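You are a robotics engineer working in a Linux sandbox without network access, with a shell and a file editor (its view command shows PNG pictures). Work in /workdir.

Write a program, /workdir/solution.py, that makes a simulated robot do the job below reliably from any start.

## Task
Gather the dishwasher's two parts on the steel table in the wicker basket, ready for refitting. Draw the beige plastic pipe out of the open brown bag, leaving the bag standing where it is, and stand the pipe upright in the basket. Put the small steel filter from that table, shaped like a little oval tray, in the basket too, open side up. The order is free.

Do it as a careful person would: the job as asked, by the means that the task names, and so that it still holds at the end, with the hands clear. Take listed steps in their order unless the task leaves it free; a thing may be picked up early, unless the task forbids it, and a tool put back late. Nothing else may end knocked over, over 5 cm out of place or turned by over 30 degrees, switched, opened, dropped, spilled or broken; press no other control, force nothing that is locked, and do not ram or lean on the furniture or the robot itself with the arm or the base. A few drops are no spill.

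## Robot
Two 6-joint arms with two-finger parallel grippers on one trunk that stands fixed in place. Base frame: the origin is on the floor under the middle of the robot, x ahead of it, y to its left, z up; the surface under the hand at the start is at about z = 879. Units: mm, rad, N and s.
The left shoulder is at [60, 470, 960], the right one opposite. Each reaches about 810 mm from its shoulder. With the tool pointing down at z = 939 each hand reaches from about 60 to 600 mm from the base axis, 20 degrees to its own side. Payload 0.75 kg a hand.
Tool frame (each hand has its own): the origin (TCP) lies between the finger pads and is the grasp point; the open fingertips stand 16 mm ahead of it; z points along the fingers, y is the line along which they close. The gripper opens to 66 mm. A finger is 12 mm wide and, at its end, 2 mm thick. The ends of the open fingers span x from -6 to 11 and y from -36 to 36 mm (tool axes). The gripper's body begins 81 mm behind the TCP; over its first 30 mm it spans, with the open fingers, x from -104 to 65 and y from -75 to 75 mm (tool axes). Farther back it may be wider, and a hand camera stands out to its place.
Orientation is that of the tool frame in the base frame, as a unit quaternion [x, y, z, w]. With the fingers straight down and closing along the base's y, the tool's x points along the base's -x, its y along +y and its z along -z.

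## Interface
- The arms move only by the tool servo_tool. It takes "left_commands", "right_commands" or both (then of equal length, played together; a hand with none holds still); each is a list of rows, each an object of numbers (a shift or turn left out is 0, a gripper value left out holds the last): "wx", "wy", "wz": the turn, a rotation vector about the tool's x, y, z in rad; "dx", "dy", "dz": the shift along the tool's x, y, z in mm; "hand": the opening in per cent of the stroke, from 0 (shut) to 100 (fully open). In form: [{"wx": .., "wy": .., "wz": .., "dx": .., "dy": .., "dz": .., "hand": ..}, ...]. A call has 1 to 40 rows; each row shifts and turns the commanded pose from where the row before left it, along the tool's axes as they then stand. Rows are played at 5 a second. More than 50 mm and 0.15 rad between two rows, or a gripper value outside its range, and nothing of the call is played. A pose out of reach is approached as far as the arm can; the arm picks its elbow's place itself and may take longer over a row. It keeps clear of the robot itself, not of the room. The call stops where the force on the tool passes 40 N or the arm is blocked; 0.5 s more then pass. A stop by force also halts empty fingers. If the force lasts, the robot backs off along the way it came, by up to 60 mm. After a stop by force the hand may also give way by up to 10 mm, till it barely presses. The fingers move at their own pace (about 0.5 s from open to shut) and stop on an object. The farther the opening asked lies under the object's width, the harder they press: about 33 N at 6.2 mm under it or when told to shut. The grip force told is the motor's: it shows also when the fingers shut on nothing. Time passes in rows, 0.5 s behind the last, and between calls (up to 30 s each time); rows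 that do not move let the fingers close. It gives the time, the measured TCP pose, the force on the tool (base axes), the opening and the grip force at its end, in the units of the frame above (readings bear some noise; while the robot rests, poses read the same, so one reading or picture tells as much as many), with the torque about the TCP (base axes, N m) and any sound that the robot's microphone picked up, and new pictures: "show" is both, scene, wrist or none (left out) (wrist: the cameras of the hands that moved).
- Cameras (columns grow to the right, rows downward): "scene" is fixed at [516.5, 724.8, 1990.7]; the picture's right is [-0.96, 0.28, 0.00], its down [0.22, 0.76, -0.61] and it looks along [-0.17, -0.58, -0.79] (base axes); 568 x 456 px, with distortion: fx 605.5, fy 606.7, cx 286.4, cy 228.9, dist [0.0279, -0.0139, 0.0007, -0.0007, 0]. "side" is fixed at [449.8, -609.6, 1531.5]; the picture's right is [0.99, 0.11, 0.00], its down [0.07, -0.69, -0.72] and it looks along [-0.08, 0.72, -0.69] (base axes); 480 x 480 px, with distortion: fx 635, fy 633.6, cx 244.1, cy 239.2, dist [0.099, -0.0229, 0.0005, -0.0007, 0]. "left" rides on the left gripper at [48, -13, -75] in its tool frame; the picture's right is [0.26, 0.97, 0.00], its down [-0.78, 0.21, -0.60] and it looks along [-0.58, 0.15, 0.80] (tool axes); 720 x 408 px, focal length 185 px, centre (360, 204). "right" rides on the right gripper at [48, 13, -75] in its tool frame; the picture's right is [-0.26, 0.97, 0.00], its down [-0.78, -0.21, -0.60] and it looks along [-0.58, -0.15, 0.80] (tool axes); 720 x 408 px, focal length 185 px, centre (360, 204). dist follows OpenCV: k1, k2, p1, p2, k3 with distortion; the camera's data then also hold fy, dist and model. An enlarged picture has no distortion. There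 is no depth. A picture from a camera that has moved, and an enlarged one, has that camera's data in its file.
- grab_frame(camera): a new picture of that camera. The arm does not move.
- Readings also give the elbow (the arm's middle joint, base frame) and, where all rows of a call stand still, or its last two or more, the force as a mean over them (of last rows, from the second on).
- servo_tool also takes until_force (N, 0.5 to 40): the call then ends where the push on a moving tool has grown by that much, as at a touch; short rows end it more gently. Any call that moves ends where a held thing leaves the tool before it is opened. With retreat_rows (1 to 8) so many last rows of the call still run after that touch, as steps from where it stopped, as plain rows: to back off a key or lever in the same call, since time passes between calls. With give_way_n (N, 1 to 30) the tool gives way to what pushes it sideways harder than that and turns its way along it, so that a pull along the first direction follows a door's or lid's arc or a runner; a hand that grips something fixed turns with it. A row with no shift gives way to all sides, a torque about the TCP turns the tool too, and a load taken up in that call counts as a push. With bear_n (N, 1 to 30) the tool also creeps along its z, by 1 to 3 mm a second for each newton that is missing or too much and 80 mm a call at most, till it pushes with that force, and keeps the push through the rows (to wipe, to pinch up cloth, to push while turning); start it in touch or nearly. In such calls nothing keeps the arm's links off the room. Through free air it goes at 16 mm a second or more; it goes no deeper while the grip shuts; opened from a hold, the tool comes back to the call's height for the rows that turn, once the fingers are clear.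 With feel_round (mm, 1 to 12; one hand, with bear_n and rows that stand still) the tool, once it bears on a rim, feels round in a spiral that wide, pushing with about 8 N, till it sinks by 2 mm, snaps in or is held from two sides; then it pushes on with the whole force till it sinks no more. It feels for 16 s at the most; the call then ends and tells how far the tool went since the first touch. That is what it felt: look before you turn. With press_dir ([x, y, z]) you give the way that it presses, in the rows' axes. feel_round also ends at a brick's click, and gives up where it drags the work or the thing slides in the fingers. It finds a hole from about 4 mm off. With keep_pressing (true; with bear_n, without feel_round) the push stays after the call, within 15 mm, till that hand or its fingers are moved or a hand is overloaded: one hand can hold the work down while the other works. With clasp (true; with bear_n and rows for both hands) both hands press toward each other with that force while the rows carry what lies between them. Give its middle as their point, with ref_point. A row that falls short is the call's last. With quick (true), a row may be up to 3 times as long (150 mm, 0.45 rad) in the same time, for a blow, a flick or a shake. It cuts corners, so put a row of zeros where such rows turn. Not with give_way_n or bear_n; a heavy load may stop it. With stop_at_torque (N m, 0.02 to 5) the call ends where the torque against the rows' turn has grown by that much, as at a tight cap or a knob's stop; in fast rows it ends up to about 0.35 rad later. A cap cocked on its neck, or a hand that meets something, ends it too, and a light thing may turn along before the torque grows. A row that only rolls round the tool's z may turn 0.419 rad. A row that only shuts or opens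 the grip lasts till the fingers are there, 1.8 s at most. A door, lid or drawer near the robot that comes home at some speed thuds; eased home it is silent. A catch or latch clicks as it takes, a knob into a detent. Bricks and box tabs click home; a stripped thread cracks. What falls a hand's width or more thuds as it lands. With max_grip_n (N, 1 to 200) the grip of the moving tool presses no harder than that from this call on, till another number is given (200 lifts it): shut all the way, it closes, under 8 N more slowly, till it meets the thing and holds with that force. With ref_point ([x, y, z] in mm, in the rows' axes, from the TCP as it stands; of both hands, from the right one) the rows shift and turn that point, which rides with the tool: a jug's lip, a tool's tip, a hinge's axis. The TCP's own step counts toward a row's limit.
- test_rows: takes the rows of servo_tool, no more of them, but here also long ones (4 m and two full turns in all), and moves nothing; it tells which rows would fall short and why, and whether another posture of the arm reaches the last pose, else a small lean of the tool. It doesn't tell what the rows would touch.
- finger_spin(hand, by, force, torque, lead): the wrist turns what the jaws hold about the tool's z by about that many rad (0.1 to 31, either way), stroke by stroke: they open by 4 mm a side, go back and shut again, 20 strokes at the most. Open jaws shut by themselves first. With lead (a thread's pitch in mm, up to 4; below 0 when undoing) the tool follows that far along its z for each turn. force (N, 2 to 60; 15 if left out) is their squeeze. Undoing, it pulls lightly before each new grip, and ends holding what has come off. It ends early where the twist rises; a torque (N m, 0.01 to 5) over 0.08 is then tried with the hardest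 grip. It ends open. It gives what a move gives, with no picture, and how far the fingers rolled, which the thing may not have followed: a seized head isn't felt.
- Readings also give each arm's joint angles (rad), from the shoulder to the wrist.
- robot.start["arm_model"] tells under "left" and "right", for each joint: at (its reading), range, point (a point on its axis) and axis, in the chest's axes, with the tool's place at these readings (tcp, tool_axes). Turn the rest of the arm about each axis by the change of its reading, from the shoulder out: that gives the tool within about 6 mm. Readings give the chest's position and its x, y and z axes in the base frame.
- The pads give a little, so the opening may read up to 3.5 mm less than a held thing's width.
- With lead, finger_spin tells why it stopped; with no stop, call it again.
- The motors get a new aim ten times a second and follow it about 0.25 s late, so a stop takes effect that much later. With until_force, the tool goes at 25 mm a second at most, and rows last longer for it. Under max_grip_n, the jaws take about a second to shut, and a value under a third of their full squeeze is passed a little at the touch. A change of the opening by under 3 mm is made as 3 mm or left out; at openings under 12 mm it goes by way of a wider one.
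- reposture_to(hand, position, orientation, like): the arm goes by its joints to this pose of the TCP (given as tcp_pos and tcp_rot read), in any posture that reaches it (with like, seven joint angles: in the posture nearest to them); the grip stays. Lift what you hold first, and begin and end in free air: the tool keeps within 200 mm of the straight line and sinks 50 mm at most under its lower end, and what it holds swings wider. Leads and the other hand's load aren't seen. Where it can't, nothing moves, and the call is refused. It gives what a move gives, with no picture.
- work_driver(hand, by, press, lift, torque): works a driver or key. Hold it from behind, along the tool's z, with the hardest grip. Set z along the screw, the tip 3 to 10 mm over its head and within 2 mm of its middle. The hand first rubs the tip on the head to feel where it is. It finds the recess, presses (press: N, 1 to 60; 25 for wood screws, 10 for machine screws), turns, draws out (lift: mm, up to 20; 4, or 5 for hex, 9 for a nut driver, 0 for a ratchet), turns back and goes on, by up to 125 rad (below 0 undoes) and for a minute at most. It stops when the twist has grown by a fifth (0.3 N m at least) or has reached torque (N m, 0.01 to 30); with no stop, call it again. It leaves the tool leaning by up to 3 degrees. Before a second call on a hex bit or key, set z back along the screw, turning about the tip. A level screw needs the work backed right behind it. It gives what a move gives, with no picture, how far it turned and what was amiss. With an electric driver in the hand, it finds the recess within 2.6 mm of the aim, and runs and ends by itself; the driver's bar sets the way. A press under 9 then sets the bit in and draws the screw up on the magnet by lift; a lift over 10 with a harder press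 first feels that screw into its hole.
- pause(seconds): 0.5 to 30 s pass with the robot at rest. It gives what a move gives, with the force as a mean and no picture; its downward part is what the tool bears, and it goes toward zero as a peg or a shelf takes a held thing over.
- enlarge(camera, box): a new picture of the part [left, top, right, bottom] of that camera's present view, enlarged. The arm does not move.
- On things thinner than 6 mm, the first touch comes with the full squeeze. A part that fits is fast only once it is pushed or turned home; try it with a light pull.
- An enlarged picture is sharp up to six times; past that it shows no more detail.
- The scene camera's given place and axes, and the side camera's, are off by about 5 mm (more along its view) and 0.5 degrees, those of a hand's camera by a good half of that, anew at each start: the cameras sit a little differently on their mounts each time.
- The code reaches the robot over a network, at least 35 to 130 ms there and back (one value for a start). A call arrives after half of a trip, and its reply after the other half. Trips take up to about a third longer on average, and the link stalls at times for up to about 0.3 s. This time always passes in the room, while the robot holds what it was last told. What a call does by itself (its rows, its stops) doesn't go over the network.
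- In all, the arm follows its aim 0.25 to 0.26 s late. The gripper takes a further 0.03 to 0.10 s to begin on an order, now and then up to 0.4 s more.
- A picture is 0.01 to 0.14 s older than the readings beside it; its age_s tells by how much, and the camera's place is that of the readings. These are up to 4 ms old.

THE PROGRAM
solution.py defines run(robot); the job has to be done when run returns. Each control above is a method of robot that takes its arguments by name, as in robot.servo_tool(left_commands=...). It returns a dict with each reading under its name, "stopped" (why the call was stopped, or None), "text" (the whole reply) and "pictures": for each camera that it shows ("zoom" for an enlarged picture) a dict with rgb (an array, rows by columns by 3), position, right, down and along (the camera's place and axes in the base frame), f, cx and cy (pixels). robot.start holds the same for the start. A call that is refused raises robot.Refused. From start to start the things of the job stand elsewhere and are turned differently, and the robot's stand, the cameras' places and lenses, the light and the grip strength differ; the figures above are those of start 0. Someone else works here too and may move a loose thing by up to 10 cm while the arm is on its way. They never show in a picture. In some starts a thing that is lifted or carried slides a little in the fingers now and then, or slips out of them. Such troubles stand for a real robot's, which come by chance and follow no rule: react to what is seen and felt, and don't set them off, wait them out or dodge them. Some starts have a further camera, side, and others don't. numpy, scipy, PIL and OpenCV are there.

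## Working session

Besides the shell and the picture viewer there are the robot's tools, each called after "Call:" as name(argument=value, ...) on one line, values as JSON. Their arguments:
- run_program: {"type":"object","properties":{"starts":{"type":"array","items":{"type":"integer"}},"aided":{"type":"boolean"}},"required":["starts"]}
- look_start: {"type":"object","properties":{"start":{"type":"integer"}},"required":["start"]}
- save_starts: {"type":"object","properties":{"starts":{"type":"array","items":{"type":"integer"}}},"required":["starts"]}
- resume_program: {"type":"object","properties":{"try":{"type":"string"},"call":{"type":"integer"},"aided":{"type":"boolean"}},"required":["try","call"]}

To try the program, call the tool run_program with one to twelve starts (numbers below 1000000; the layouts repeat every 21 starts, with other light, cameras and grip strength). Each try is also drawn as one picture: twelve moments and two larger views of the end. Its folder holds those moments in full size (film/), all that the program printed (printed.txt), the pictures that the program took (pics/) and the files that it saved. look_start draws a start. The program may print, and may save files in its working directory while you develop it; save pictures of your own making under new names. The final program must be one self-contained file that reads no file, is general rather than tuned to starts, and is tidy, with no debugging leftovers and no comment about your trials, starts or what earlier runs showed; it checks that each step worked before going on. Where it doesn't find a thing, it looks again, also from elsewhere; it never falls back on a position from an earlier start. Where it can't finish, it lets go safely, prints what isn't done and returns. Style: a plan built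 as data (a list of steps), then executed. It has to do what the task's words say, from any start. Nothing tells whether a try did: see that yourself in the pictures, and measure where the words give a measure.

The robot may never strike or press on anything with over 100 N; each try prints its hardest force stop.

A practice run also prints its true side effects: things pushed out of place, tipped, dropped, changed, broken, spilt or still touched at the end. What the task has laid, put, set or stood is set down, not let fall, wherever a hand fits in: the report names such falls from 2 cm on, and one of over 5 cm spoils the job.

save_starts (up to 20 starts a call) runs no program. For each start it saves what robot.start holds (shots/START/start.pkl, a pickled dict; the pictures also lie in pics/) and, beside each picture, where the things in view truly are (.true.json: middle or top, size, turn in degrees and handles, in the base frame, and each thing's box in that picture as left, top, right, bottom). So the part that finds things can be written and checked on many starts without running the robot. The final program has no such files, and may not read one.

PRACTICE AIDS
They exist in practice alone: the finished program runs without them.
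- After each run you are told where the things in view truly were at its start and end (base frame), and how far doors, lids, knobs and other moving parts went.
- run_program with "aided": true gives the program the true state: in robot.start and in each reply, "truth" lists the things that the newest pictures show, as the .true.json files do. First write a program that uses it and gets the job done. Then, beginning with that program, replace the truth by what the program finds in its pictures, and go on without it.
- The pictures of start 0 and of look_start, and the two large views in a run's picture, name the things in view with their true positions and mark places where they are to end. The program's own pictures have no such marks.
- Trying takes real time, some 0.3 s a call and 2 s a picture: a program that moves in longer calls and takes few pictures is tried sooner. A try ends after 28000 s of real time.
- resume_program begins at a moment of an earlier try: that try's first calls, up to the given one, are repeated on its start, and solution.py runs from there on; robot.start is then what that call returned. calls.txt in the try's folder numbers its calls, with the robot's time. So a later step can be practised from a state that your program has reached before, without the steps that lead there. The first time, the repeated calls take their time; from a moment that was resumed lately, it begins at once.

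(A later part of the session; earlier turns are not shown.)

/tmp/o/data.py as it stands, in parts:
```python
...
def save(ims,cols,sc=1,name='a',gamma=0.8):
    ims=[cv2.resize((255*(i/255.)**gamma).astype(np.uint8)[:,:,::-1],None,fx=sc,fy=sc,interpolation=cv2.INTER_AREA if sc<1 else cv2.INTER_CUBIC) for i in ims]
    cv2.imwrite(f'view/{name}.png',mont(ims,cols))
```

Call:
run_program(starts=[71400,71401,71402,71403,71404,71405,71406,71407,71408,71409,71410])

```text
start 71400: the program ran to its end; ended at 164 s after 89 calls; force stops 0; side effects: none; picture: runs/025_start71400/film.png
truly, at the start (base frame, mm): dishwasher overflow pipe middle [401.0, -150.0, 968.0], turned 180.0 degrees; bread basket middle [391.0, 16.0, 911.0], turned 176.0 degrees; dishwasher filter middle [505.0, 196.0, 895.0], turned -59.0 degrees; bag of sugar middle [401.0, -150.0, 948.0], turned 180.0 degrees; long steel pan middle [500.0, 368.0, 929.0], turned 180.0 degrees; spoon drawer middle [460.0, -2.0, 758.0], slid to 0.0 (shut 0.0, open 384.0)
truly, at the end (base frame, mm): dishwasher overflow pipe middle [343.0, 36.0, 969.0], turned -140.0 degrees; bread basket middle [391.0, 16.0, 911.0], turned 176.0 degrees; dishwasher filter middle [430.0, 13.0, 899.0], turned -108.0 degrees; soup spoon middle [450.0, 588.0, 884.0], turned 180.0 degrees; wash rack middle [575.0, -614.0, 921.0], turned -90.0 degrees; fork middle [450.0, 538.0, 884.0], turned 180.0 degrees; soup spoon middle [450.0, 488.0, 884.0], turned 180.0 degrees; hood washer spray arm middle [575.0, -614.0, 808.0], turned to 0.0 degrees (shut 0.0, open 360.0); long steel pan middle [500.0, 368.0, 929.0], turned 180.0 degrees; bag of sugar middle [401.0, -150.0, 948.0], turned 180.0 degrees
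truly, parts that move: spoon drawer slides from 0 (shut) to 384 (open) mm: 0 at the start, 0 to 0 on the way, 0 at the end; hood washer spray arm turns from 0 (shut) to 360 (open) degrees: 0 at the start, 0 to 0 on the way, 0 at the end; hood washer power switch turns from 0 (shut) to 50 (open) degrees: -0 at the start, -0 to -0 on the way, -0 at the end; ramekin drawer slides from 0 (shut) to 384 (open) mm: 0 at the start, 0 to 0 on the way, 0 at the end
reach for the filter: the filter is not where it was
Done: the filter lies in the basket, open side up
Done: the pipe stands upright in the basket

start 71401: the program ran to its end; ended at 140 s after 79 calls; force stops 1, the hardest at 40 N; side effects: none; picture: runs/025_start71401/film.png
truly, at the start (base frame, mm): dishwasher overflow pipe middle [441.0, -150.0, 968.0], turned 180.0 degrees; bread basket middle [477.0, 26.0, 911.0], turned -2.0 degrees; dishwasher filter middle [434.0, 189.0, 895.0], turned 164.0 degrees; bag of sugar middle [441.0, -150.0, 948.0], turned 180.0 degrees; long steel pan middle [550.0, 368.0, 929.0], turned 180.0 degrees
truly, at the end (base frame, mm): dishwasher overflow pipe middle [402.0, -5.0, 969.0], turned -142.0 degrees; bread basket middle [477.0, 26.0, 911.0], turned -2.0 degrees; dishwasher filter middle [487.0, 34.0, 899.0], turned 170.0 degrees; wash rack middle [625.0, -614.0, 921.0], turned -90.0 degrees; fork middle [500.0, 538.0, 884.0], turned 180.0 degrees; soup spoon middle [500.0, 488.0, 884.0], turned 180.0 degrees; hood washer spray arm middle [625.0, -614.0, 808.0], turned to 0.0 degrees (shut 0.0, open 360.0)
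truly, parts that move: spoon drawer slides from 0 (shut) to 384 (open) mm: 0 at the start, 0 to 0 on the way, 0 at the end; hood washer spray arm turns from 0 (shut) to 360 (open) degrees: 0 at the start, 0 to 0 on the way, 0 at the end; hood washer power switch turns from 0 (shut) to 50 (open) degrees: -0 at the start, -0 to -0 on the way, -0 at the end; ramekin drawer slides from 0 (shut) to 384 (open) mm: 0 at the start, 0 to 0 on the way, 0 at the end
Done: the filter lies in the basket, open side up
Done: the pipe stands upright in the basket

start 71402: the program ran to its end; ended at 141 s after 81 calls; force stops 0; side effects: none; picture: runs/025_start71402/film.png
truly, at the start (base frame, mm): dishwasher overflow pipe middle [656.0, -100.0, 968.0], turned 180.0 degrees; bread basket middle [599.0, 80.0, 911.0], turned -158.0 degrees; dishwasher filter middle [674.0, 256.0, 895.0], turned -15.0 degrees; wash rack middle [625.0, -564.0, 921.0], turned -90.0 degrees; hood washer power switch middle [311.0, -414.0, 728.0], turned to -0.0 degrees (shut 0.0, open 50.0); hood washer spray arm middle [625.0, -564.0, 808.0], turned to 0.0 degrees (shut 0.0, open 360.0); hood washer overflow pipe middle [391.0, -314.0, 720.0], turned -180.0 degrees; long steel pan middle [550.0, 418.0, 929.0], turned -180.0 degrees
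truly, at the end (base frame, mm): dishwasher overflow pipe middle [551.0, 26.0, 969.0], turned -171.0 degrees; bread basket middle [599.0, 80.0, 911.0], turned -158.0 degrees; dishwasher filter middle [610.0, 87.0, 899.0], turned -25.0 degrees; wash rack middle [625.0, -564.0, 921.0], turned -90.0 degrees; soup spoon middle [500.0, 538.0, 884.0], turned -180.0 degrees; hood washer spray arm middle [625.0, -564.0, 808.0], turned to 0.0 degrees (shut 0.0, open 360.0); hood washer power switch middle [311.0, -414.0, 728.0], turned to -0.0 degrees (shut 0.0, open 50.0); hood washer start button middle [321.0, -804.0, 740.0], slid to -0.0 (shut 0.0, open 5.0); long steel pan middle [550.0, 418.0, 929.0], turned -180.0 degrees
truly, parts that move: hood washer power switch turns from 0 (shut) to 50 (open) degrees: -0 at the start, -0 to -0 on the way, -0 at the end; hood washer spray arm turns from 0 (shut) to 360 (open) degrees: 0 at the start, 0 to 0 on the way, 0 at the end; spoon drawer slides from 0 (shut) to 384 (open) mm: 0 at the start, 0 to 0 on the way, 0 at the end; hood washer start button slides from 0 (shut) to 5 (open) mm: -0 at the start, -0 to -0 on the way, -0 at the end; ramekin drawer slides from 0 (shut) to 384 (open) mm: 0 at the start, 0 to 0 on the way, 0 at the end
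Done: the filter lies in the basket, open side up
Done: the pipe stands upright in the basket

start 71403: the program ran to its end; ended at 146 s after 80 calls; force stops 0; side effects: none; picture: runs/025_start71403/film.png
truly, at the start (base frame, mm): dishwasher overflow pipe middle [595.0, -100.0, 968.0], turned 180.0 degrees; bread basket middle [568.0, 59.0, 911.0], turned -9.0 degrees; dishwasher filter middle [530.0, 206.0, 895.0], turned 4.0 degrees; wash rack middle [575.0, -564.0, 921.0], turned -90.0 degrees; hood washer spray arm middle [575.0, -564.0, 808.0], turned to 0.0 degrees (shut 0.0, open 360.0); hood washer start button middle [271.0, -804.0, 740.0], slid to -0.0 (shut 0.0, open 5.0); spoon drawer middle [460.0, 48.0, 758.0], slid to 0.0 (shut 0.0, open 384.0); long steel pan middle [500.0, 418.0, 929.0], turned 180.0 degrees; bag of sugar middle [595.0, -100.0, 948.0], turned 180.0 degrees
truly, at the end (base frame, mm): dishwasher overflow pipe middle [506.0, 85.0, 969.0], turned -153.0 degrees; bread basket middle [568.0, 59.0, 911.0], turned -9.0 degrees; dishwasher filter middle [604.0, 48.0, 899.0], turned 29.0 degrees; wash rack middle [575.0, -564.0, 921.0], turned -90.0 degrees; fork middle [450.0, 588.0, 884.0], turned 180.0 degrees; soup spoon middle [450.0, 538.0, 884.0], turned 180.0 degrees; hood washer spray arm middle [575.0, -564.0, 808.0], turned to 0.0 degrees (shut 0.0, open 360.0); long steel pan middle [500.0, 418.0, 929.0], turned 180.0 degrees; hood washer power switch middle [261.0, -414.0, 728.0], turned to -0.0 degrees (shut 0.0, open 50.0); ramekin drawer middle [460.0, 488.0, 758.0], slid to 0.0 (shut 0.0, open 384.0); hood washer start button middle [271.0, -804.0, 740.0], slid to -0.0 (shut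 0.0, open 5.0); hood washer overflow pipe middle [341.0, -314.0, 720.0], turned 180.0 degrees
truly, parts that move: hood washer spray arm turns from 0 (shut) to 360 (open) degrees: 0 at the start, 0 to 0 on the way, 0 at the end; hood washer start button slides from 0 (shut) to 5 (open) mm: -0 at the start, -0 to -0 on the way, -0 at the end; spoon drawer slides from 0 (shut) to 384 (open) mm: 0 at the start, 0 to 0 on the way, 0 at the end; ramekin drawer slides from 0 (shut) to 384 (open) mm: 0 at the start, 0 to 0 on the way, 0 at the end; hood washer power switch turns from 0 (shut) to 50 (open) degrees: -0 at the start, -0 to -0 on the way, -0 at the end
Done: the filter lies in the basket, open side up
Done: the pipe stands upright in the basket

start 71404: the program ran to its end; ended at 144 s after 83 calls; force stops 2, the hardest at 40 N; side effects: none; picture: runs/025_start71404/film.png
truly, at the start (base frame, mm): dishwasher overflow pipe middle [520.0, -104.0, 968.0], turned 180.0 degrees; bread basket middle [577.0, 61.0, 911.0], turned 14.0 degrees; dishwasher filter middle [491.0, 276.0, 895.0], turned -128.0 degrees; bag of sugar middle [520.0, -104.0, 948.0], turned 180.0 degrees; long steel pan middle [500.0, 468.0, 929.0], turned -180.0 degrees; spoon drawer middle [460.0, 98.0, 758.0], slid to 0.0 (shut 0.0, open 384.0)
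truly, at the end (base frame, mm): dishwasher overflow pipe middle [506.0, 73.0, 969.0], turned -139.0 degrees; bread basket middle [577.0, 61.0, 911.0], turned 14.0 degrees; dishwasher filter middle [598.0, 52.0, 899.0], turned 139.0 degrees; fork middle [450.0, 638.0, 884.0], turned 180.0 degrees; soup spoon middle [450.0, 588.0, 884.0], turned -180.0 degrees; wash rack middle [575.0, -514.0, 921.0], turned -90.0 degrees; long steel pan middle [500.0, 468.0, 929.0], turned -180.0 degrees; hood washer spray arm middle [575.0, -514.0, 808.0], turned to 0.0 degrees (shut 0.0, open 360.0); ramekin drawer middle [460.0, 538.0, 758.0], slid to 0.0 (shut 0.0, open 384.0); hood washer start button middle [271.0, -754.0, 740.0], slid to -0.0 (shut 0.0, open 5.0); hood washer power switch middle [261.0, -364.0, 728.0], turned to -0.0 degrees (shut 0.0, open 50.0)
truly, parts that move: spoon drawer slides from 0 (shut) to 384 (open) mm: 0 at the start, 0 to 0 on the way, 0 at the end; ramekin drawer slides from 0 (shut) to 384 (open) mm: 0 at the start, 0 to 0 on the way, 0 at the end; hood washer power switch turns from 0 (shut) to 50 (open) degrees: -0 at the start, -0 to -0 on the way, -0 at the end; hood washer spray arm turns from 0 (shut) to 360 (open) degrees: 0 at the start, 0 to 0 on the way, 0 at the end; hood washer start button slides from 0 (shut) to 5 (open) mm: -0 at the start, -0 to -0 on the way, -0 at the end
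Done: the filter lies in the basket, open side up
Done: the pipe stands upright in the basket

start 71405: the program ran to its end; ended at 153 s after 83 calls; force stops 0; side effects: none; picture: runs/025_start71405/film.png
truly, at the start (base frame, mm): dishwasher overflow pipe middle [460.0, -150.0, 968.0], turned 180.0 degrees; bread basket middle [563.0, 113.0, 911.0], turned -166.0 degrees; dishwasher filter middle [339.0, 187.0, 895.0], turned -21.0 degrees; bag of sugar middle [460.0, -150.0, 948.0], turned 180.0 degrees; long steel pan middle [500.0, 368.0, 929.0], turned -180.0 degrees; soup spoon middle [450.0, 488.0, 884.0], turned -180.0 degrees; spoon drawer middle [460.0, -2.0, 758.0], slid to 0.0 (shut 0.0, open 384.0); fork middle [450.0, 538.0, 884.0], turned 180.0 degrees
truly, at the end (base frame, mm): dishwasher overflow pipe middle [513.0, 80.0, 969.0], turned -151.0 degrees; bread basket middle [563.0, 113.0, 911.0], turned -166.0 degrees; dishwasher filter middle [605.0, 119.0, 899.0], turned -42.0 degrees; fork middle [450.0, 638.0, 884.0], turned 180.0 degrees; soup spoon middle [450.0, 588.0, 884.0], turned -180.0 degrees; wash rack middle [575.0, -614.0, 921.0], turned -90.0 degrees; fork middle [450.0, 538.0, 884.0], turned 180.0 degrees; soup spoon middle [450.0, 488.0, 884.0], turned -180.0 degrees; hood washer spray arm middle [575.0, -614.0, 808.0], turned to 0.0 degrees (shut 0.0, open 360.0); hood washer power switch middle [261.0, -464.0, 728.0], turned to -0.0 degrees (shut 0.0, open 50.0); long steel pan middle [500.0, 368.0, 929.0], turned -180.0 degrees
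truly, parts that move: spoon drawer slides from 0 (shut) to 384 (open) mm: 0 at the start, 0 to 0 on the way, 0 at the end; ramekin drawer slides from 0 (shut) to 384 (open) mm: 0 at the start, 0 to 0 on the way, 0 at the end; hood washer spray arm turns from 0 (shut) to 360 (open) degrees: 0 at the start, 0 to 0 on the way, 0 at the end; hood washer power switch turns from 0 (shut) to 50 (open) degrees: -0 at the start, -0 to -0 on the way, -0 at the end
Done: the filter lies in the basket, open side up
Done: the pipe stands upright in the basket

start 71406: the program ran to its end; ended at 141 s after 80 calls; force stops 0; side effects: none; picture: runs/025_start71406/film.png
truly, at the start (base frame, mm): dishwasher overflow pipe middle [570.0, -149.0, 968.0], turned 180.0 degrees; bread basket middle [585.0, -4.0, 911.0], turned 171.0 degrees; dishwasher filter middle [564.0, 184.0, 895.0], turned -140.0 degrees; hood washer start button middle [321.0, -754.0, 740.0], slid to -0.0 (shut 0.0, open 5.0); spoon drawer middle [510.0, 98.0, 758.0], slid to 0.0 (shut 0.0, open 384.0); long steel pan middle [550.0, 468.0, 929.0], turned 180.0 degrees
truly, at the end (base frame, mm): dishwasher overflow pipe middle [521.0, 41.0, 969.0], turned -163.0 degrees; bread basket middle [585.0, -4.0, 911.0], turned 171.0 degrees; dishwasher filter middle [584.0, -26.0, 899.0], turned 154.0 degrees; wash rack middle [625.0, -514.0, 921.0], turned -90.0 degrees; hood washer spray arm middle [625.0, -514.0, 808.0], turned to 0.0 degrees (shut 0.0, open 360.0); long steel pan middle [550.0, 468.0, 929.0], turned 180.0 degrees; hood washer start button middle [321.0, -754.0, 740.0], slid to -0.0 (shut 0.0, open 5.0); hood washer power switch middle [311.0, -364.0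, 728.0], turned to -0.0 degrees (shut 0.0, open 50.0)
truly, parts that move: hood washer start button slides from 0 (shut) to 5 (open) mm: -0 at the start, -0 to -0 on the way, -0 at the end; spoon drawer slides from 0 (shut) to 384 (open) mm: 0 at the start, 0 to 0 on the way, 0 at the end; ramekin drawer slides from 0 (shut) to 384 (open) mm: 0 at the start, 0 to 0 on the way, 0 at the end; hood washer spray arm turns from 0 (shut) to 360 (open) degrees: 0 at the start, 0 to 0 on the way, 0 at the end; hood washer power switch turns from 0 (shut) to 50 (open) degrees: -0 at the start, -0 to -0 on the way, -0 at the end
Done: the filter lies in the basket, open side up
Done: the pipe stands upright in the basket

start 71407: the program ran to its end; ended at 150 s after 84 calls; force stops 2, the hardest at 40 N; side effects: none; picture: runs/025_start71407/film.png
truly, at the start (base frame, mm): dishwasher overflow pipe middle [696.0, -100.0, 968.0], turned 180.0 degrees; bread basket middle [651.0, 57.0, 911.0], turned -165.0 degrees; dishwasher filter middle [549.0, 251.0, 895.0], turned -27.0 degrees; long steel pan middle [500.0, 418.0, 929.0], turned -180.0 degrees; spoon drawer middle [460.0, 48.0, 758.0], slid to 0.0 (shut 0.0, open 384.0)
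truly, at the end (base frame, mm): dishwasher overflow pipe middle [595.0, 5.0, 969.0], turned 173.0 degrees; bread basket middle [651.0, 57.0, 911.0], turned -165.0 degrees; dishwasher filter middle [658.0, 53.0, 899.0], turned -39.0 degrees; wash rack middle [575.0, -564.0, 921.0], turned -90.0 degrees; fork middle [450.0, 588.0, 884.0], turned 180.0 degrees; soup spoon middle [450.0, 538.0, 884.0], turned -180.0 degrees; hood washer spray arm middle [575.0, -564.0, 808.0], turned to 0.0 degrees (shut 0.0, open 360.0); long steel pan middle [500.0, 418.0, 929.0], turned -180.0 degrees; hood washer power switch middle [261.0, -414.0, 728.0], turned to -0.0 degrees (shut 0.0, open 50.0); ramekin drawer middle [460.0, 488.0, 758.0], slid to 0.0 (shut 0.0, open 384.0)
truly, parts that move: spoon drawer slides from 0 (shut) to 384 (open) mm: 0 at the start, 0 to 0 on the way, 0 at the end; ramekin drawer slides from 0 (shut) to 384 (open) mm: 0 at the start, 0 to 0 on the way, 0 at the end; hood washer power switch turns from 0 (shut) to 50 (open) degrees: -0 at the start, -0 to -0 on the way, -0 at the end; hood washer spray arm turns from 0 (shut) to 360 (open) degrees: 0 at the start, 0 to 0 on the way, 0 at the end; hood washer start button slides from 0 (shut) to 5 (open) mm: -0 at the start, -0 to -0 on the way, -0 at the end
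Done: the filter lies in the basket, open side up
Done: the pipe stands upright in the basket

start 71408: the program ran to its end; ended at 182 s after 98 calls; force stops 0; side effects: none; picture: runs/025_start71408/film.png
truly, at the start (base frame, mm): dishwasher overflow pipe middle [467.0, -100.0, 968.0], turned 180.0 degrees; bread basket middle [507.0, 45.0, 911.0], turned -178.0 degrees; dishwasher filter middle [542.0, 244.0, 895.0], turned -34.0 degrees; bag of sugar middle [467.0, -100.0, 948.0], turned 180.0 degrees; long steel pan middle [550.0, 418.0, 929.0], turned 180.0 degrees
truly, at the end (base frame, mm): dishwasher overflow pipe middle [447.0, 64.0, 969.0], turned -144.0 degrees; bread basket middle [507.0, 45.0, 911.0], turned -178.0 degrees; dishwasher filter middle [536.0, 39.0, 899.0], turned -146.0 degrees; fork middle [500.0, 688.0, 884.0], turned 180.0 degrees; soup spoon middle [500.0, 638.0, 884.0], turned 180.0 degrees; fork middle [500.0, 588.0, 884.0], turned 180.0 degrees; soup spoon middle [500.0, 538.0, 884.0], turned 180.0 degrees; long steel pan middle [550.0, 418.0, 929.0], turned 180.0 degrees; wash rack middle [625.0, -564.0, 921.0], turned -90.0 degrees
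truly, parts that move: spoon drawer slides from 0 (shut) to 384 (open) mm: 0 at the start, 0 to 0 on the way, 0 at the end; hood washer power switch turns from 0 (shut) to 50 (open) degrees: -0 at the start, -0 to -0 on the way, -0 at the end; hood washer start button slides from 0 (shut) to 5 (open) mm: -0 at the start, -0 to -0 on the way, -0 at the end; ramekin drawer slides from 0 (shut) to 384 (open) mm: 0 at the start, 0 to 0 on the way, 0 at the end
reach for the filter: the filter is not where it was
Done: the filter lies in the basket, open side up
Done: the pipe stands upright in the basket

start 71409: the program ran to its end; ended at 142 s after 77 calls; force stops 0; side effects: none; picture: runs/025_start71409/film.png
truly, at the start (base frame, mm): dishwasher overflow pipe middle [570.0, -88.0, 968.0], turned 180.0 degrees; bread basket middle [554.0, 69.0, 911.0], turned -18.0 degrees; dishwasher filter middle [472.0, 289.0, 895.0], turned -33.0 degrees; wash rack middle [625.0, -514.0, 921.0], turned -90.0 degrees; hood washer spray arm middle [625.0, -514.0, 808.0], turned to 0.0 degrees (shut 0.0, open 360.0); long steel pan middle [550.0, 468.0, 929.0], turned 180.0 degrees
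truly, at the end (base frame, mm): dishwasher overflow pipe middle [487.0, 59.0, 969.0], turned -150.0 degrees; bread basket middle [554.0, 69.0, 911.0], turned -18.0 degrees; dishwasher filter middle [566.0, 59.0, 899.0], turned -68.0 degrees; fork middle [500.0, 638.0, 884.0], turned 180.0 degrees; soup spoon middle [500.0, 588.0, 884.0], turned 180.0 degrees; wash rack middle [625.0, -514.0, 921.0], turned -90.0 degrees; hood washer spray arm middle [625.0, -514.0, 808.0], turned to 0.0 degrees (shut 0.0, open 360.0); long steel pan middle [550.0, 468.0, 929.0], turned 180.0 degrees
truly, parts that move: hood washer spray arm turns from 0 (shut) to 360 (open) degrees: 0 at the start, 0 to 0 on the way, 0 at the end; spoon drawer slides from 0 (shut) to 384 (open) mm: 0 at the start, 0 to 0 on the way, 0 at the end; ramekin drawer slides from 0 (shut) to 384 (open) mm: 0 at the start, 0 to 0 on the way, 0 at the end; hood washer power switch turns from 0 (shut) to 50 (open) degrees: -0 at the start, -0 to -0 on the way, -0 at the end; hood washer start button slides from 0 (shut) to 5 (open) mm: -0 at the start, -0 to -0 on the way, -0 at the end
Done: the filter lies in the basket, open side up
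Done: the pipe stands upright in the basket

start 71410: the program ran to its end; ended at 186 s after 105 calls; force stops 0; side effects: none; picture: runs/025_start71410/film.png
truly, at the start (base frame, mm): dishwasher overflow pipe middle [620.0, -100.0, 968.0], turned 180.0 degrees; bread basket middle [680.0, 88.0, 911.0], turned -140.0 degrees; dishwasher filter middle [461.0, 225.0, 895.0], turned 156.0 degrees; wash rack middle [575.0, -564.0, 921.0], turned -90.0 degrees; hood washer spray arm middle [575.0, -564.0, 808.0], turned to 0.0 degrees (shut 0.0, open 360.0); long steel pan middle [500.0, 418.0, 929.0], turned -180.0 degrees; spoon drawer middle [460.0, 48.0, 758.0], slid to 0.0 (shut 0.0, open 384.0)
truly, at the end (base frame, mm): dishwasher overflow pipe middle [598.0, 62.0, 969.0], turned -161.0 degrees; bread basket middle [680.0, 88.0, 911.0], turned -140.0 degrees; dishwasher filter middle [675.0, 89.0, 899.0], turned 132.0 degrees; fork middle [450.0, 688.0, 884.0], turned 180.0 degrees; soup spoon middle [450.0, 638.0, 884.0], turned -180.0 degrees; fork middle [450.0, 588.0, 884.0], turned 180.0 degrees; wash rack middle [575.0, -564.0, 921.0], turned -90.0 degrees; soup spoon middle [450.0, 538.0, 884.0], turned -180.0 degrees; hood washer spray arm middle [575.0, -564.0, 808.0], turned to 0.0 degrees (shut 0.0, open 360.0); long steel pan middle [500.0, 418.0, 929.0], turned -180.0 degrees; hood washer power switch middle [261.0, -414.0, 728.0], turned to -0.0 degrees (shut 0.0, open 50.0); ramekin drawer middle [460.0, 488.0, 758.0], slid to 0.0 (shut 0.0, open 384.0)
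truly, parts that move: hood washer spray arm turns from 0 (shut) to 360 (open) degrees: 0 at the start, 0 to 0 on the way, 0 at the end; spoon drawer slides from 0 (shut) to 384 (open) mm: 0 at the start, 0 to 0 on the way, 0 at the end; ramekin drawer slides from 0 (shut) to 384 (open) mm: 0 at the start, 0 to 0 on the way, 0 at the end; hood washer power switch turns from 0 (shut) to 50 (open) degrees: -0 at the start, -0 to -0 on the way, -0 at the end
draw the pipe out of the bag: the load slipped out of the right hand
Done: the filter lies in the basket, open side up
Done: the pipe stands upright in the basket
```

```bash
cd /workdir && ls runs/025_start71400 runs/025_start71400/film && cat > ends.py <<'E'
import sys,glob
from PIL import Image,ImageDraw
ds=sorted(glob.glob(f'runs/{sys.argv[1]}_*'))
W,H=426,342
im=Image.new('RGB',(4*W,((len(ds)+3)//4)*H))
for i,d in enumerate(ds):
    f=sorted(glob.glob(d+'/film/*'))[-1]
    p=Image.open(f).convert('RGB').resize((W,H),Image.LANCZOS)
    ImageDraw.Draw(p).text((4,4),d[9:]+' '+f.split('/')[-1],fill=(255,255,0))
    im.paste(p,(i%4*W,i//4*H))
im.save(f'view/ends_{sys.argv[1]}.png')
E
python3 ends.py 025
```

```text
runs/025_start71400:
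calls.txt
film
film.png
pics
printed.txt
solution.py

runs/025_start71400/film:
00_0s.png
01_11s.png
02_23s.png
03_43s.png
04_56s.png
05_67s.png
06_79s.png
07_93s.png
08_104s.png
09_129s.png
10_147s.png
11_164s.png
```

View /workdir/view/ends_025.png

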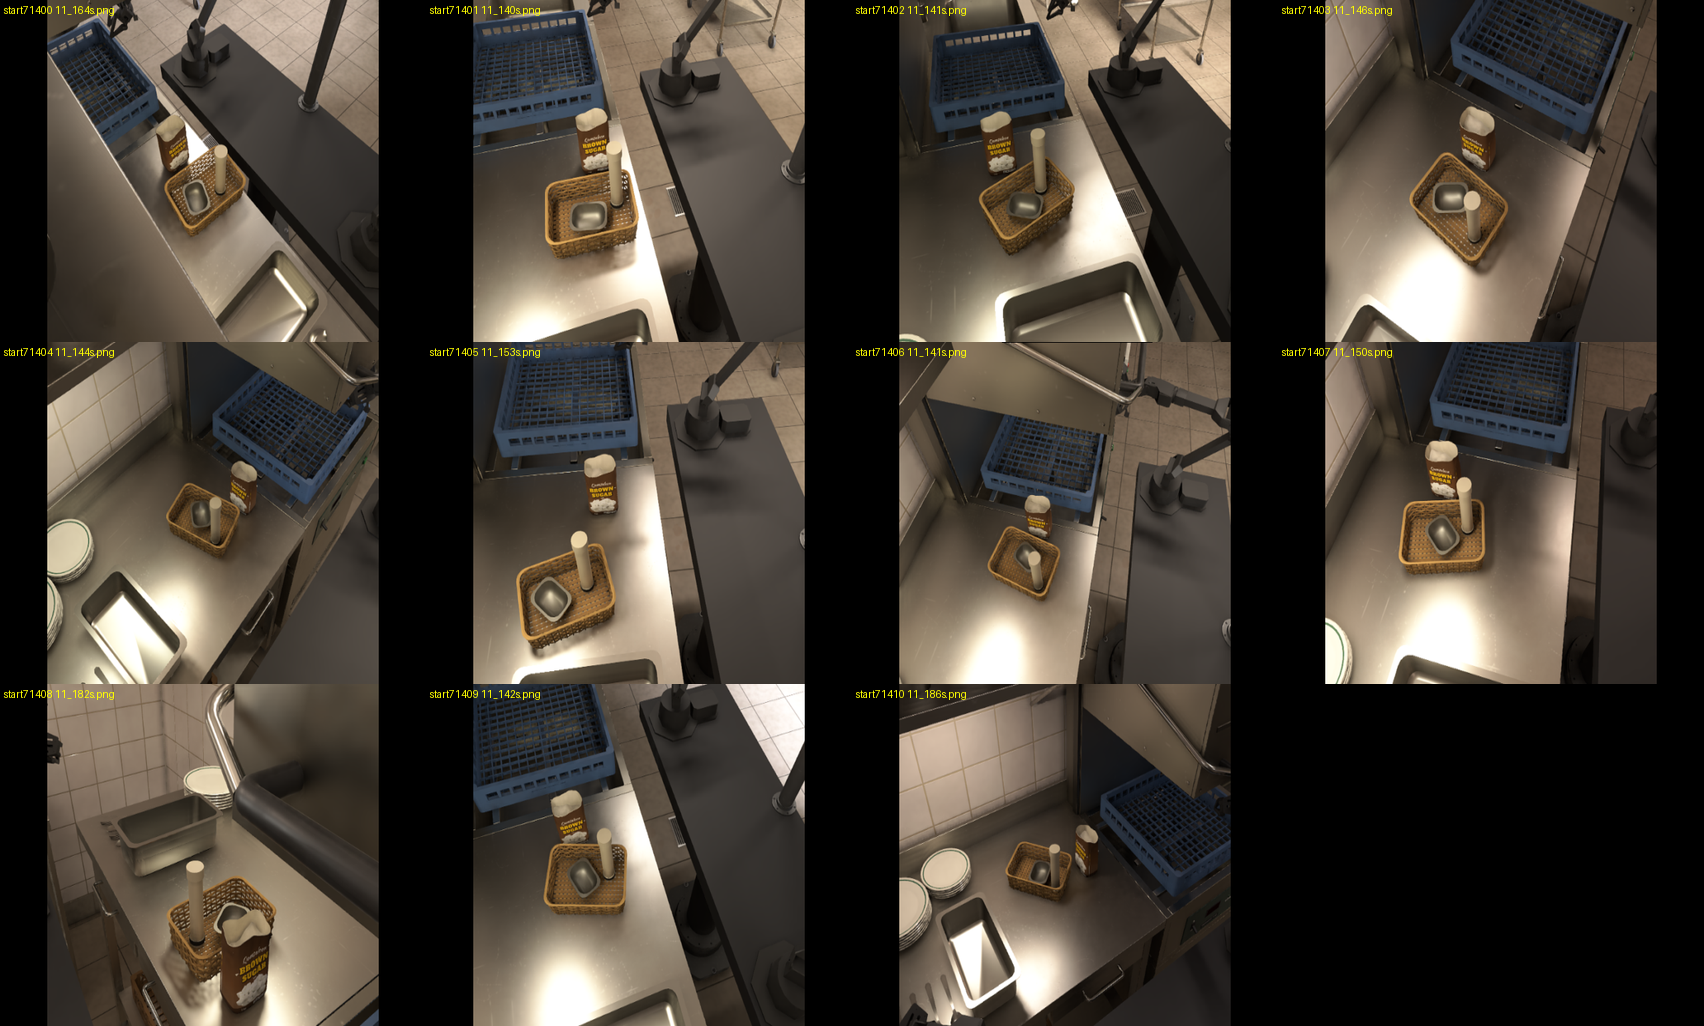

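Call:
run_program(starts=[71411,71412,71413,71414,71415,71416,71417,71418,71419,71420])

```text
start 71411: the program ran to its end; ended at 267 s after 148 calls; force stops 0; side effects: none; picture: runs/026_start71411/film.png
truly, at the start (base frame, mm): dishwasher overflow pipe middle [483.0, -150.0, 968.0], turned 180.0 degrees; bread basket middle [468.0, 2.0, 911.0], turned 12.0 degrees; dishwasher filter middle [521.0, 197.0, 895.0], turned -171.0 degrees; long steel pan middle [550.0, 368.0, 929.0], turned 180.0 degrees; bag of sugar middle [483.0, -150.0, 948.0], turned 180.0 degrees; soup spoon middle [500.0, 488.0, 884.0], turned 180.0 degrees; hood washer start button middle [321.0, -854.0, 740.0], slid to -0.0 (shut 0.0, open 5.0)
truly, at the end (base frame, mm): dishwasher overflow pipe middle [409.0, -38.0, 969.0], turned -143.0 degrees; bread basket middle [468.0, 2.0, 911.0], turned 12.0 degrees; dishwasher filter middle [490.0, 2.0, 899.0], turned 138.0 degrees; soup spoon middle [500.0, 588.0, 884.0], turned 180.0 degrees; wash rack middle [625.0, -614.0, 921.0], turned -90.0 degrees; fork middle [500.0, 538.0, 884.0], turned 180.0 degrees; soup spoon middle [500.0, 488.0, 884.0], turned 180.0 degrees; hood washer spray arm middle [625.0, -614.0, 808.0], turned to 0.0 degrees (shut 0.0, open 360.0); hood washer power switch middle [311.0, -464.0, 728.0], turned to -0.0 degrees (shut 0.0, open 50.0); hood washer overflow pipe middle [391.0, -364.0, 720.0], turned 180.0 degrees
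truly, parts that move: hood washer start button slides from 0 (shut) to 5 (open) mm: -0 at the start, -0 to -0 on the way, -0 at the end; hood washer power switch turns from 0 (shut) to 50 (open) degrees: -0 at the start, -0 to -0 on the way, -0 at the end; hood washer spray arm turns from 0 (shut) to 360 (open) degrees: 0 at the start, 0 to 0 on the way, 0 at the end; spoon drawer slides from 0 (shut) to 384 (open) mm: 0 at the start, 0 to 0 on the way, 0 at the end; ramekin drawer slides from 0 (shut) to 384 (open) mm: 0 at the start, 0 to 0 on the way, 0 at the end
draw the pipe out of the bag: the load slipped out of the right hand
draw the pipe out of the bag: the load slipped out of the right hand
draw the pipe out of the bag: the load slipped out of the right hand
Done: the filter lies in the basket, open side up
Done: the pipe stands upright in the basket

start 71412: the program ran to its end; ended at 143 s after 82 calls; force stops 0; side effects: none; picture: runs/026_start71412/film.png
truly, at the start (base frame, mm): dishwasher overflow pipe middle [482.0, -50.0, 968.0], turned 180.0 degrees; bread basket middle [539.0, 110.0, 911.0], turned -13.0 degrees; dishwasher filter middle [328.0, 300.0, 895.0], turned -32.0 degrees; wash rack middle [575.0, -514.0, 921.0], turned -90.0 degrees; hood washer spray arm middle [575.0, -514.0, 808.0], turned to 0.0 degrees (shut 0.0, open 360.0); hood washer power switch middle [261.0, -364.0, 728.0], turned to -0.0 degrees (shut 0.0, open 50.0); hood washer overflow pipe middle [341.0, -264.0, 720.0], turned -180.0 degrees; long steel pan middle [500.0, 468.0, 929.0], turned -180.0 degrees; bag of sugar middle [482.0, -50.0, 948.0], turned 180.0 degrees
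truly, at the end (base frame, mm): dishwasher overflow pipe middle [487.0, 108.0, 969.0], turned -158.0 degrees; bread basket middle [539.0, 110.0, 911.0], turned -13.0 degrees; dishwasher filter middle [583.0, 99.0, 899.0], turned -69.0 degrees; soup spoon middle [450.0, 588.0, 884.0], turned -180.0 degrees; wash rack middle [575.0, -514.0, 921.0], turned -90.0 degrees; hood washer spray arm middle [575.0, -514.0, 808.0], turned to 0.0 degrees (shut 0.0, open 360.0); long steel pan middle [500.0, 468.0, 929.0], turned -180.0 degrees; ramekin drawer middle [460.0, 538.0, 758.0], slid to 0.0 (shut 0.0, open 384.0); hood washer power switch middle [261.0, -364.0, 728.0], turned to -0.0 degrees (shut 0.0, open 50.0)
truly, parts that move: hood washer spray arm turns from 0 (shut) to 360 (open) degrees: 0 at the start, 0 to 0 on the way, 0 at the end; hood washer power switch turns from 0 (shut) to 50 (open) degrees: -0 at the start, -0 to -0 on the way, -0 at the end; spoon drawer slides from 0 (shut) to 384 (open) mm: 0 at the start, 0 to 0 on the way, 0 at the end; ramekin drawer slides from 0 (shut) to 384 (open) mm: 0 at the start, 0 to 0 on the way, 0 at the end
Done: the filter lies in the basket, open side up
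Done: the pipe stands upright in the basket

start 71413: the program ran to its end; ended at 160 s after 84 calls; force stops 5, the hardest at 40 N; side effects: none; picture: runs/026_start71413/film.png
truly, at the start (base frame, mm): dishwasher overflow pipe middle [520.0, -144.0, 968.0], turned 180.0 degrees; bread basket middle [520.0, 16.0, 911.0], turned -180.0 degrees; dishwasher filter middle [513.0, 162.0, 895.0], turned -20.0 degrees; wash rack middle [575.0, -564.0, 921.0], turned -90.0 degrees; hood washer start button middle [271.0, -804.0, 740.0], slid to -0.0 (shut 0.0, open 5.0); bag of sugar middle [520.0, -144.0, 948.0], turned 180.0 degrees; hood washer spray arm middle [575.0, -564.0, 808.0], turned to 0.0 degrees (shut 0.0, open 360.0); long steel pan middle [500.0, 418.0, 929.0], turned -180.0 degrees; spoon drawer middle [460.0, 48.0, 758.0], slid to 0.0 (shut 0.0, open 384.0)
truly, at the end (base frame, mm): dishwasher overflow pipe middle [582.0, 52.0, 969.0], turned -159.0 degrees; bread basket middle [520.0, 16.0, 911.0], turned 180.0 degrees; dishwasher filter middle [506.0, -4.0, 899.0], turned -5.0 degrees; wash rack middle [575.0, -564.0, 921.0], turned -90.0 degrees; fork middle [450.0, 588.0, 884.0], turned 180.0 degrees; soup spoon middle [450.0, 538.0, 884.0], turned -180.0 degrees; hood washer spray arm middle [575.0, -564.0, 808.0], turned to 0.0 degrees (shut 0.0, open 360.0); long steel pan middle [500.0, 418.0, 929.0], turned -180.0 degrees; hood washer power switch middle [261.0, -414.0, 728.0], turned to -0.0 degrees (shut 0.0, open 50.0); hood washer start button middle [271.0, -804.0, 740.0], slid to -0.0 (shut 0.0, open 5.0); ramekin drawer middle [460.0, 488.0, 758.0], slid to 0.0 (shut 0.0, open 384.0)
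truly, parts that move: hood washer start button slides from 0 (shut) to 5 (open) mm: -0 at the start, -0 to -0 on the way, -0 at the end; hood washer spray arm turns from 0 (shut) to 360 (open) degrees: 0 at the start, 0 to 0 on the way, 0 at the end; spoon drawer slides from 0 (shut) to 384 (open) mm: 0 at the start, 0 to 0 on the way, 0 at the end; ramekin drawer slides from 0 (shut) to 384 (open) mm: 0 at the start, 0 to 0 on the way, 0 at the end; hood washer power switch turns from 0 (shut) to 50 (open) degrees: -0 at the start, -0 to -0 on the way, -0 at the end
Done: the filter lies in the basket, open side up
Done: the pipe stands upright in the basket

start 71414: the program ran to its end; ended at 148 s after 80 calls; force stops 0; side effects: none; picture: runs/026_start71414/film.png
truly, at the start (base frame, mm): dishwasher overflow pipe middle [565.0, -200.0, 968.0], turned 180.0 degrees; bread basket middle [565.0, -40.0, 911.0], turned 180.0 degrees; dishwasher filter middle [553.0, 151.0, 895.0], turned 141.0 degrees; wash rack middle [575.0, -664.0, 921.0], turned -90.0 degrees; long steel pan middle [500.0, 318.0, 929.0], turned 180.0 degrees; hood washer spray arm middle [575.0, -664.0, 808.0], turned to 0.0 degrees (shut 0.0, open 360.0); soup spoon middle [450.0, 438.0, 884.0], turned 180.0 degrees
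truly, at the end (base frame, mm): dishwasher overflow pipe middle [625.0, -62.0, 969.0], turned -138.0 degrees; bread basket middle [565.0, -40.0, 911.0], turned 180.0 degrees; dishwasher filter middle [536.0, -26.0, 899.0], turned 95.0 degrees; wash rack middle [575.0, -664.0, 921.0], turned -90.0 degrees; fork middle [450.0, 488.0, 884.0], turned 180.0 degrees; hood washer spray arm middle [575.0, -664.0, 808.0], turned to 0.0 degrees (shut 0.0, open 360.0); soup spoon middle [450.0, 438.0, 884.0], turned 180.0 degrees; hood washer power switch middle [261.0, -514.0, 728.0], turned to -0.0 degrees (shut 0.0, open 50.0); bag of sugar middle [565.0, -200.0, 948.0], turned 180.0 degrees
truly, parts that move: hood washer spray arm turns from 0 (shut) to 360 (open) degrees: 0 at the start, 0 to 0 on the way, 0 at the end; hood washer power switch turns from 0 (shut) to 50 (open) degrees: -0 at the start, -0 to -0 on the way, -0 at the end; ramekin drawer slides from 0 (shut) to 384 (open) mm: 0 at the start, 0 to 0 on the way, 0 at the end; spoon drawer slides from 0 (shut) to 384 (open) mm: 0 at the start, 0 to 0 on the way, 0 at the end
Done: the filter lies in the basket, open side up
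Done: the pipe stands upright in the basket

start 71415: the program ran to its end; ended at 149 s after 82 calls; force stops 0; side effects: none; picture: runs/026_start71415/film.png
truly, at the start (base frame, mm): dishwasher overflow pipe middle [570.0, -120.0, 968.0], turned 180.0 degrees; bread basket middle [551.0, 61.0, 911.0], turned 6.0 degrees; dishwasher filter middle [617.0, 260.0, 895.0], turned -59.0 degrees; hood washer start button middle [321.0, -754.0, 740.0], slid to -0.0 (shut 0.0, open 5.0); long steel pan middle [550.0, 468.0, 929.0], turned 180.0 degrees; spoon drawer middle [510.0, 98.0, 758.0], slid to 0.0 (shut 0.0, open 384.0); bag of sugar middle [570.0, -120.0, 948.0], turned 180.0 degrees
truly, at the end (base frame, mm): dishwasher overflow pipe middle [492.0, 24.0, 969.0], turned -146.0 degrees; bread basket middle [551.0, 61.0, 911.0], turned 6.0 degrees; dishwasher filter middle [571.0, 61.0, 899.0], turned -47.0 degrees; soup spoon middle [500.0, 588.0, 884.0], turned 180.0 degrees; wash rack middle [625.0, -514.0, 921.0], turned -90.0 degrees; hood washer spray arm middle [625.0, -514.0, 808.0], turned to 0.0 degrees (shut 0.0, open 360.0); long steel pan middle [550.0, 468.0, 929.0], turned 180.0 degrees; hood washer start button middle [321.0, -754.0, 740.0], slid to -0.0 (shut 0.0, open 5.0); hood washer power switch middle [311.0, -364.0, 728.0], turned to -0.0 degrees (shut 0.0, open 50.0); ramekin drawer middle [510.0, 538.0, 758.0], slid to 0.0 (shut 0.0, open 384.0)
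truly, parts that move: hood washer start button slides from 0 (shut) to 5 (open) mm: -0 at the start, -0 to -0 on the way, -0 at the end; spoon drawer slides from 0 (shut) to 384 (open) mm: 0 at the start, 0 to 0 on the way, 0 at the end; ramekin drawer slides from 0 (shut) to 384 (open) mm: 0 at the start, 0 to 0 on the way, 0 at the end; hood washer spray arm turns from 0 (shut) to 360 (open) degrees: 0 at the start, 0 to 0 on the way, 0 at the end; hood washer power switch turns from 0 (shut) to 50 (open) degrees: -0 at the start, -0 to -0 on the way, -0 at the end
Done: the filter lies in the basket, open side up
Done: the pipe stands upright in the basket

start 71416: the program ran to its end; ended at 193 s after 104 calls; force stops 2, the hardest at 40 N; side effects: none; picture: runs/026_start71416/film.png
truly, at the start (base frame, mm): dishwasher overflow pipe middle [473.0, -100.0, 968.0], turned 180.0 degrees; bread basket middle [480.0, 54.0, 911.0], turned 167.0 degrees; dishwasher filter middle [500.0, 256.0, 895.0], turned 25.0 degrees; bag of sugar middle [473.0, -100.0, 948.0], turned 180.0 degrees; long steel pan middle [500.0, 418.0, 929.0], turned -180.0 degrees; spoon drawer middle [460.0, 48.0, 758.0], slid to 0.0 (shut 0.0, open 384.0); soup spoon middle [450.0, 538.0, 884.0], turned -180.0 degrees
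truly, at the end (base frame, mm): dishwasher overflow pipe middle [420.0, 51.0, 969.0], turned -144.0 degrees; bread basket middle [480.0, 54.0, 911.0], turned 167.0 degrees; dishwasher filter middle [529.0, 57.0, 899.0], turned -68.0 degrees; fork middle [450.0, 588.0, 884.0], turned 180.0 degrees; wash rack middle [575.0, -564.0, 921.0], turned -90.0 degrees; soup spoon middle [450.0, 538.0, 884.0], turned -180.0 degrees; hood washer spray arm middle [575.0, -564.0, 808.0], turned to 0.0 degrees (shut 0.0, open 360.0); long steel pan middle [500.0, 418.0, 929.0], turned -180.0 degrees; ramekin drawer middle [460.0, 488.0, 758.0], slid to 0.0 (shut 0.0, open 384.0)
truly, parts that move: spoon drawer slides from 0 (shut) to 384 (open) mm: 0 at the start, 0 to 0 on the way, 0 at the end; ramekin drawer slides from 0 (shut) to 384 (open) mm: 0 at the start, 0 to 0 on the way, 0 at the end; hood washer power switch turns from 0 (shut) to 50 (open) degrees: -0 at the start, -0 to -0 on the way, -0 at the end; hood washer spray arm turns from 0 (shut) to 360 (open) degrees: 0 at the start, 0 to 0 on the way, 0 at the end; hood washer start button slides from 0 (shut) to 5 (open) mm: -0 at the start, -0 to -0 on the way, -0 at the end
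draw the pipe out of the bag: the load slipped out of the right hand
Done: the filter lies in the basket, open side up
Done: the pipe stands upright in the basket

start 71417: the program ran to its end; ended at 157 s after 84 calls; force stops 1, the hardest at 40 N; side effects: none; picture: runs/026_start71417/film.png
truly, at the start (base frame, mm): dishwasher overflow pipe middle [507.0, -100.0, 968.0], turned 180.0 degrees; bread basket middle [579.0, 73.0, 911.0], turned -2.0 degrees; dishwasher filter middle [370.0, 220.0, 895.0], turned 123.0 degrees; bag of sugar middle [507.0, -100.0, 948.0], turned 180.0 degrees
truly, at the end (base frame, mm): dishwasher overflow pipe middle [512.0, 43.0, 969.0], turned -148.0 degrees; bread basket middle [579.0, 73.0, 911.0], turned -2.0 degrees; dishwasher filter middle [591.0, 68.0, 899.0], turned 125.0 degrees; soup spoon middle [500.0, 638.0, 884.0], turned 180.0 degrees; wash rack middle [625.0, -564.0, 921.0], turned -90.0 degrees; fork middle [500.0, 588.0, 884.0], turned 180.0 degrees; soup spoon middle [500.0, 538.0, 884.0], turned 180.0 degrees; hood washer spray arm middle [625.0, -564.0, 808.0], turned to 0.0 degrees (shut 0.0, open 360.0); hood washer power switch middle [311.0, -414.0, 728.0], turned to -0.0 degrees (shut 0.0, open 50.0); hood washer start button middle [321.0, -804.0, 740.0], slid to -0.0 (shut 0.0, open 5.0); long steel pan middle [550.0, 418.0, 929.0], turned 180.0 degrees
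truly, parts that move: spoon drawer slides from 0 (shut) to 384 (open) mm: 0 at the start, 0 to 0 on the way, 0 at the end; hood washer power switch turns from 0 (shut) to 50 (open) degrees: -0 at the start, -0 to -0 on the way, -0 at the end; hood washer spray arm turns from 0 (shut) to 360 (open) degrees: 0 at the start, 0 to 0 on the way, 0 at the end; hood washer start button slides from 0 (shut) to 5 (open) mm: -0 at the start, -0 to -0 on the way, -0 at the end; ramekin drawer slides from 0 (shut) to 384 (open) mm: 0 at the start, 0 to 0 on the way, 0 at the end
Done: the filter lies in the basket, open side up
Done: the pipe stands upright in the basket

start 71418: the program ran to its end; ended at 149 s after 78 calls; force stops 0; side effects: none; picture: runs/026_start71418/film.png
truly, at the start (base frame, mm): dishwasher overflow pipe middle [441.0, -100.0, 968.0], turned 180.0 degrees; bread basket middle [476.0, 64.0, 911.0], turned -176.0 degrees; dishwasher filter middle [485.0, 232.0, 895.0], turned 46.0 degrees; bag of sugar middle [441.0, -100.0, 948.0], turned 180.0 degrees; long steel pan middle [500.0, 418.0, 929.0], turned -180.0 degrees; spoon drawer middle [460.0, 48.0, 758.0], slid to 0.0 (shut 0.0, open 384.0)
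truly, at the end (base frame, mm): dishwasher overflow pipe middle [527.0, 82.0, 969.0], turned -158.0 degrees; bread basket middle [476.0, 64.0, 911.0], turned -176.0 degrees; dishwasher filter middle [435.0, 61.0, 899.0], turned -83.0 degrees; wash rack middle [575.0, -564.0, 921.0], turned -90.0 degrees; hood washer spray arm middle [575.0, -564.0, 808.0], turned to 0.0 degrees (shut 0.0, open 360.0); long steel pan middle [500.0, 418.0, 929.0], turned -180.0 degrees; hood washer power switch middle [261.0, -414.0, 728.0], turned to -0.0 degrees (shut 0.0, open 50.0)
truly, parts that move: spoon drawer slides from 0 (shut) to 384 (open) mm: 0 at the start, 0 to 0 on the way, 0 at the end; ramekin drawer slides from 0 (shut) to 384 (open) mm: 0 at the start, 0 to 0 on the way, 0 at the end; hood washer power switch turns from 0 (shut) to 50 (open) degrees: -0 at the start, -0 to -0 on the way, -0 at the end; hood washer spray arm turns from 0 (shut) to 360 (open) degrees: 0 at the start, 0 to 0 on the way, 0 at the end; hood washer start button slides from 0 (shut) to 5 (open) mm: -0 at the start, -0 to -0 on the way, -0 at the end
Done: the filter lies in the basket, open side up
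Done: the pipe stands upright in the basket

start 71419: the program ran to its end; ended at 240 s after 128 calls; force stops 0; side effects: none; picture: runs/026_start71419/film.png
truly, at the start (base frame, mm): dishwasher overflow pipe middle [520.0, -116.0, 968.0], turned 180.0 degrees; bread basket middle [509.0, 46.0, 911.0], turned -166.0 degrees; dishwasher filter middle [408.0, 258.0, 895.0], turned -76.0 degrees; bag of sugar middle [520.0, -116.0, 948.0], turned 180.0 degrees; long steel pan middle [500.0, 468.0, 929.0], turned 180.0 degrees; spoon drawer middle [460.0, 98.0, 758.0], slid to 0.0 (shut 0.0, open 384.0)
truly, at the end (base frame, mm): dishwasher overflow pipe middle [458.0, 19.0, 969.0], turned -159.0 degrees; bread basket middle [509.0, 46.0, 911.0], turned -165.0 degrees; dishwasher filter middle [546.0, 55.0, 899.0], turned -40.0 degrees; long steel pan middle [500.0, 468.0, 929.0], turned 180.0 degrees; wash rack middle [575.0, -514.0, 921.0], turned -90.0 degrees; hood washer filter middle [360.0, -734.0, 666.0], turned -90.0 degrees
truly, parts that move: spoon drawer slides from 0 (shut) to 384 (open) mm: 0 at the start, 0 to 0 on the way, 0 at the end; ramekin drawer slides from 0 (shut) to 384 (open) mm: 0 at the start, 0 to 0 on the way, 0 at the end; hood washer power switch turns from 0 (shut) to 50 (open) degrees: -0 at the start, -0 to -0 on the way, -0 at the end; hood washer start button slides from 0 (shut) to 5 (open) mm: -0 at the start, -0 to -0 on the way, -0 at the end
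draw the pipe out of the bag: the load slipped out of the right hand
draw the pipe out of the bag: the load slipped out of the right hand
Done: the filter lies in the basket, open side up
Done: the pipe stands upright in the basket

start 71420: the program ran to its end; ended at 164 s after 89 calls; force stops 9, the hardest at 40 N; side effects: none; picture: runs/026_start71420/film.png
truly, at the start (base frame, mm): dishwasher overflow pipe middle [508.0, -100.0, 968.0], turned 180.0 degrees; bread basket middle [532.0, 40.0, 911.0], turned 4.0 degrees; dishwasher filter middle [410.0, 250.0, 895.0], turned -89.0 degrees; bag of sugar middle [508.0, -100.0, 948.0], turned 180.0 degrees; long steel pan middle [550.0, 418.0, 929.0], turned -180.0 degrees
truly, at the end (base frame, mm): dishwasher overflow pipe middle [470.0, 60.0, 969.0], turned -161.0 degrees; bread basket middle [532.0, 40.0, 911.0], turned 4.0 degrees; dishwasher filter middle [569.0, 38.0, 899.0], turned -141.0 degrees; soup spoon middle [500.0, 638.0, 884.0], turned -180.0 degrees; wash rack middle [625.0, -564.0, 921.0], turned -90.0 degrees; fork middle [500.0, 588.0, 884.0], turned 180.0 degrees; soup spoon middle [500.0, 538.0, 884.0], turned -180.0 degrees; hood washer spray arm middle [625.0, -564.0, 808.0], turned to 0.0 degrees (shut 0.0, open 360.0); hood washer power switch middle [311.0, -414.0, 728.0], turned to -0.0 degrees (shut 0.0, open 50.0); hood washer start button middle [321.0, -804.0, 740.0], slid to -0.0 (shut 0.0, open 5.0); long steel pan middle [550.0, 418.0, 929.0], turned -180.0 degrees
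truly, parts that move: spoon drawer slides from 0 (shut) to 384 (open) mm: 0 at the start, 0 to 0 on the way, 0 at the end; hood washer power switch turns from 0 (shut) to 50 (open) degrees: -0 at the start, -0 to -0 on the way, -0 at the end; hood washer spray arm turns from 0 (shut) to 360 (open) degrees: 0 at the start, 0 to 0 on the way, 0 at the end; hood washer start button slides from 0 (shut) to 5 (open) mm: -0 at the start, -0 to -0 on the way, -0 at the end; ramekin drawer slides from 0 (shut) to 384 (open) mm: 0 at the start, 0 to 0 on the way, 0 at the end
Done: the filter lies in the basket, open side up
Done: the pipe stands upright in the basket
```

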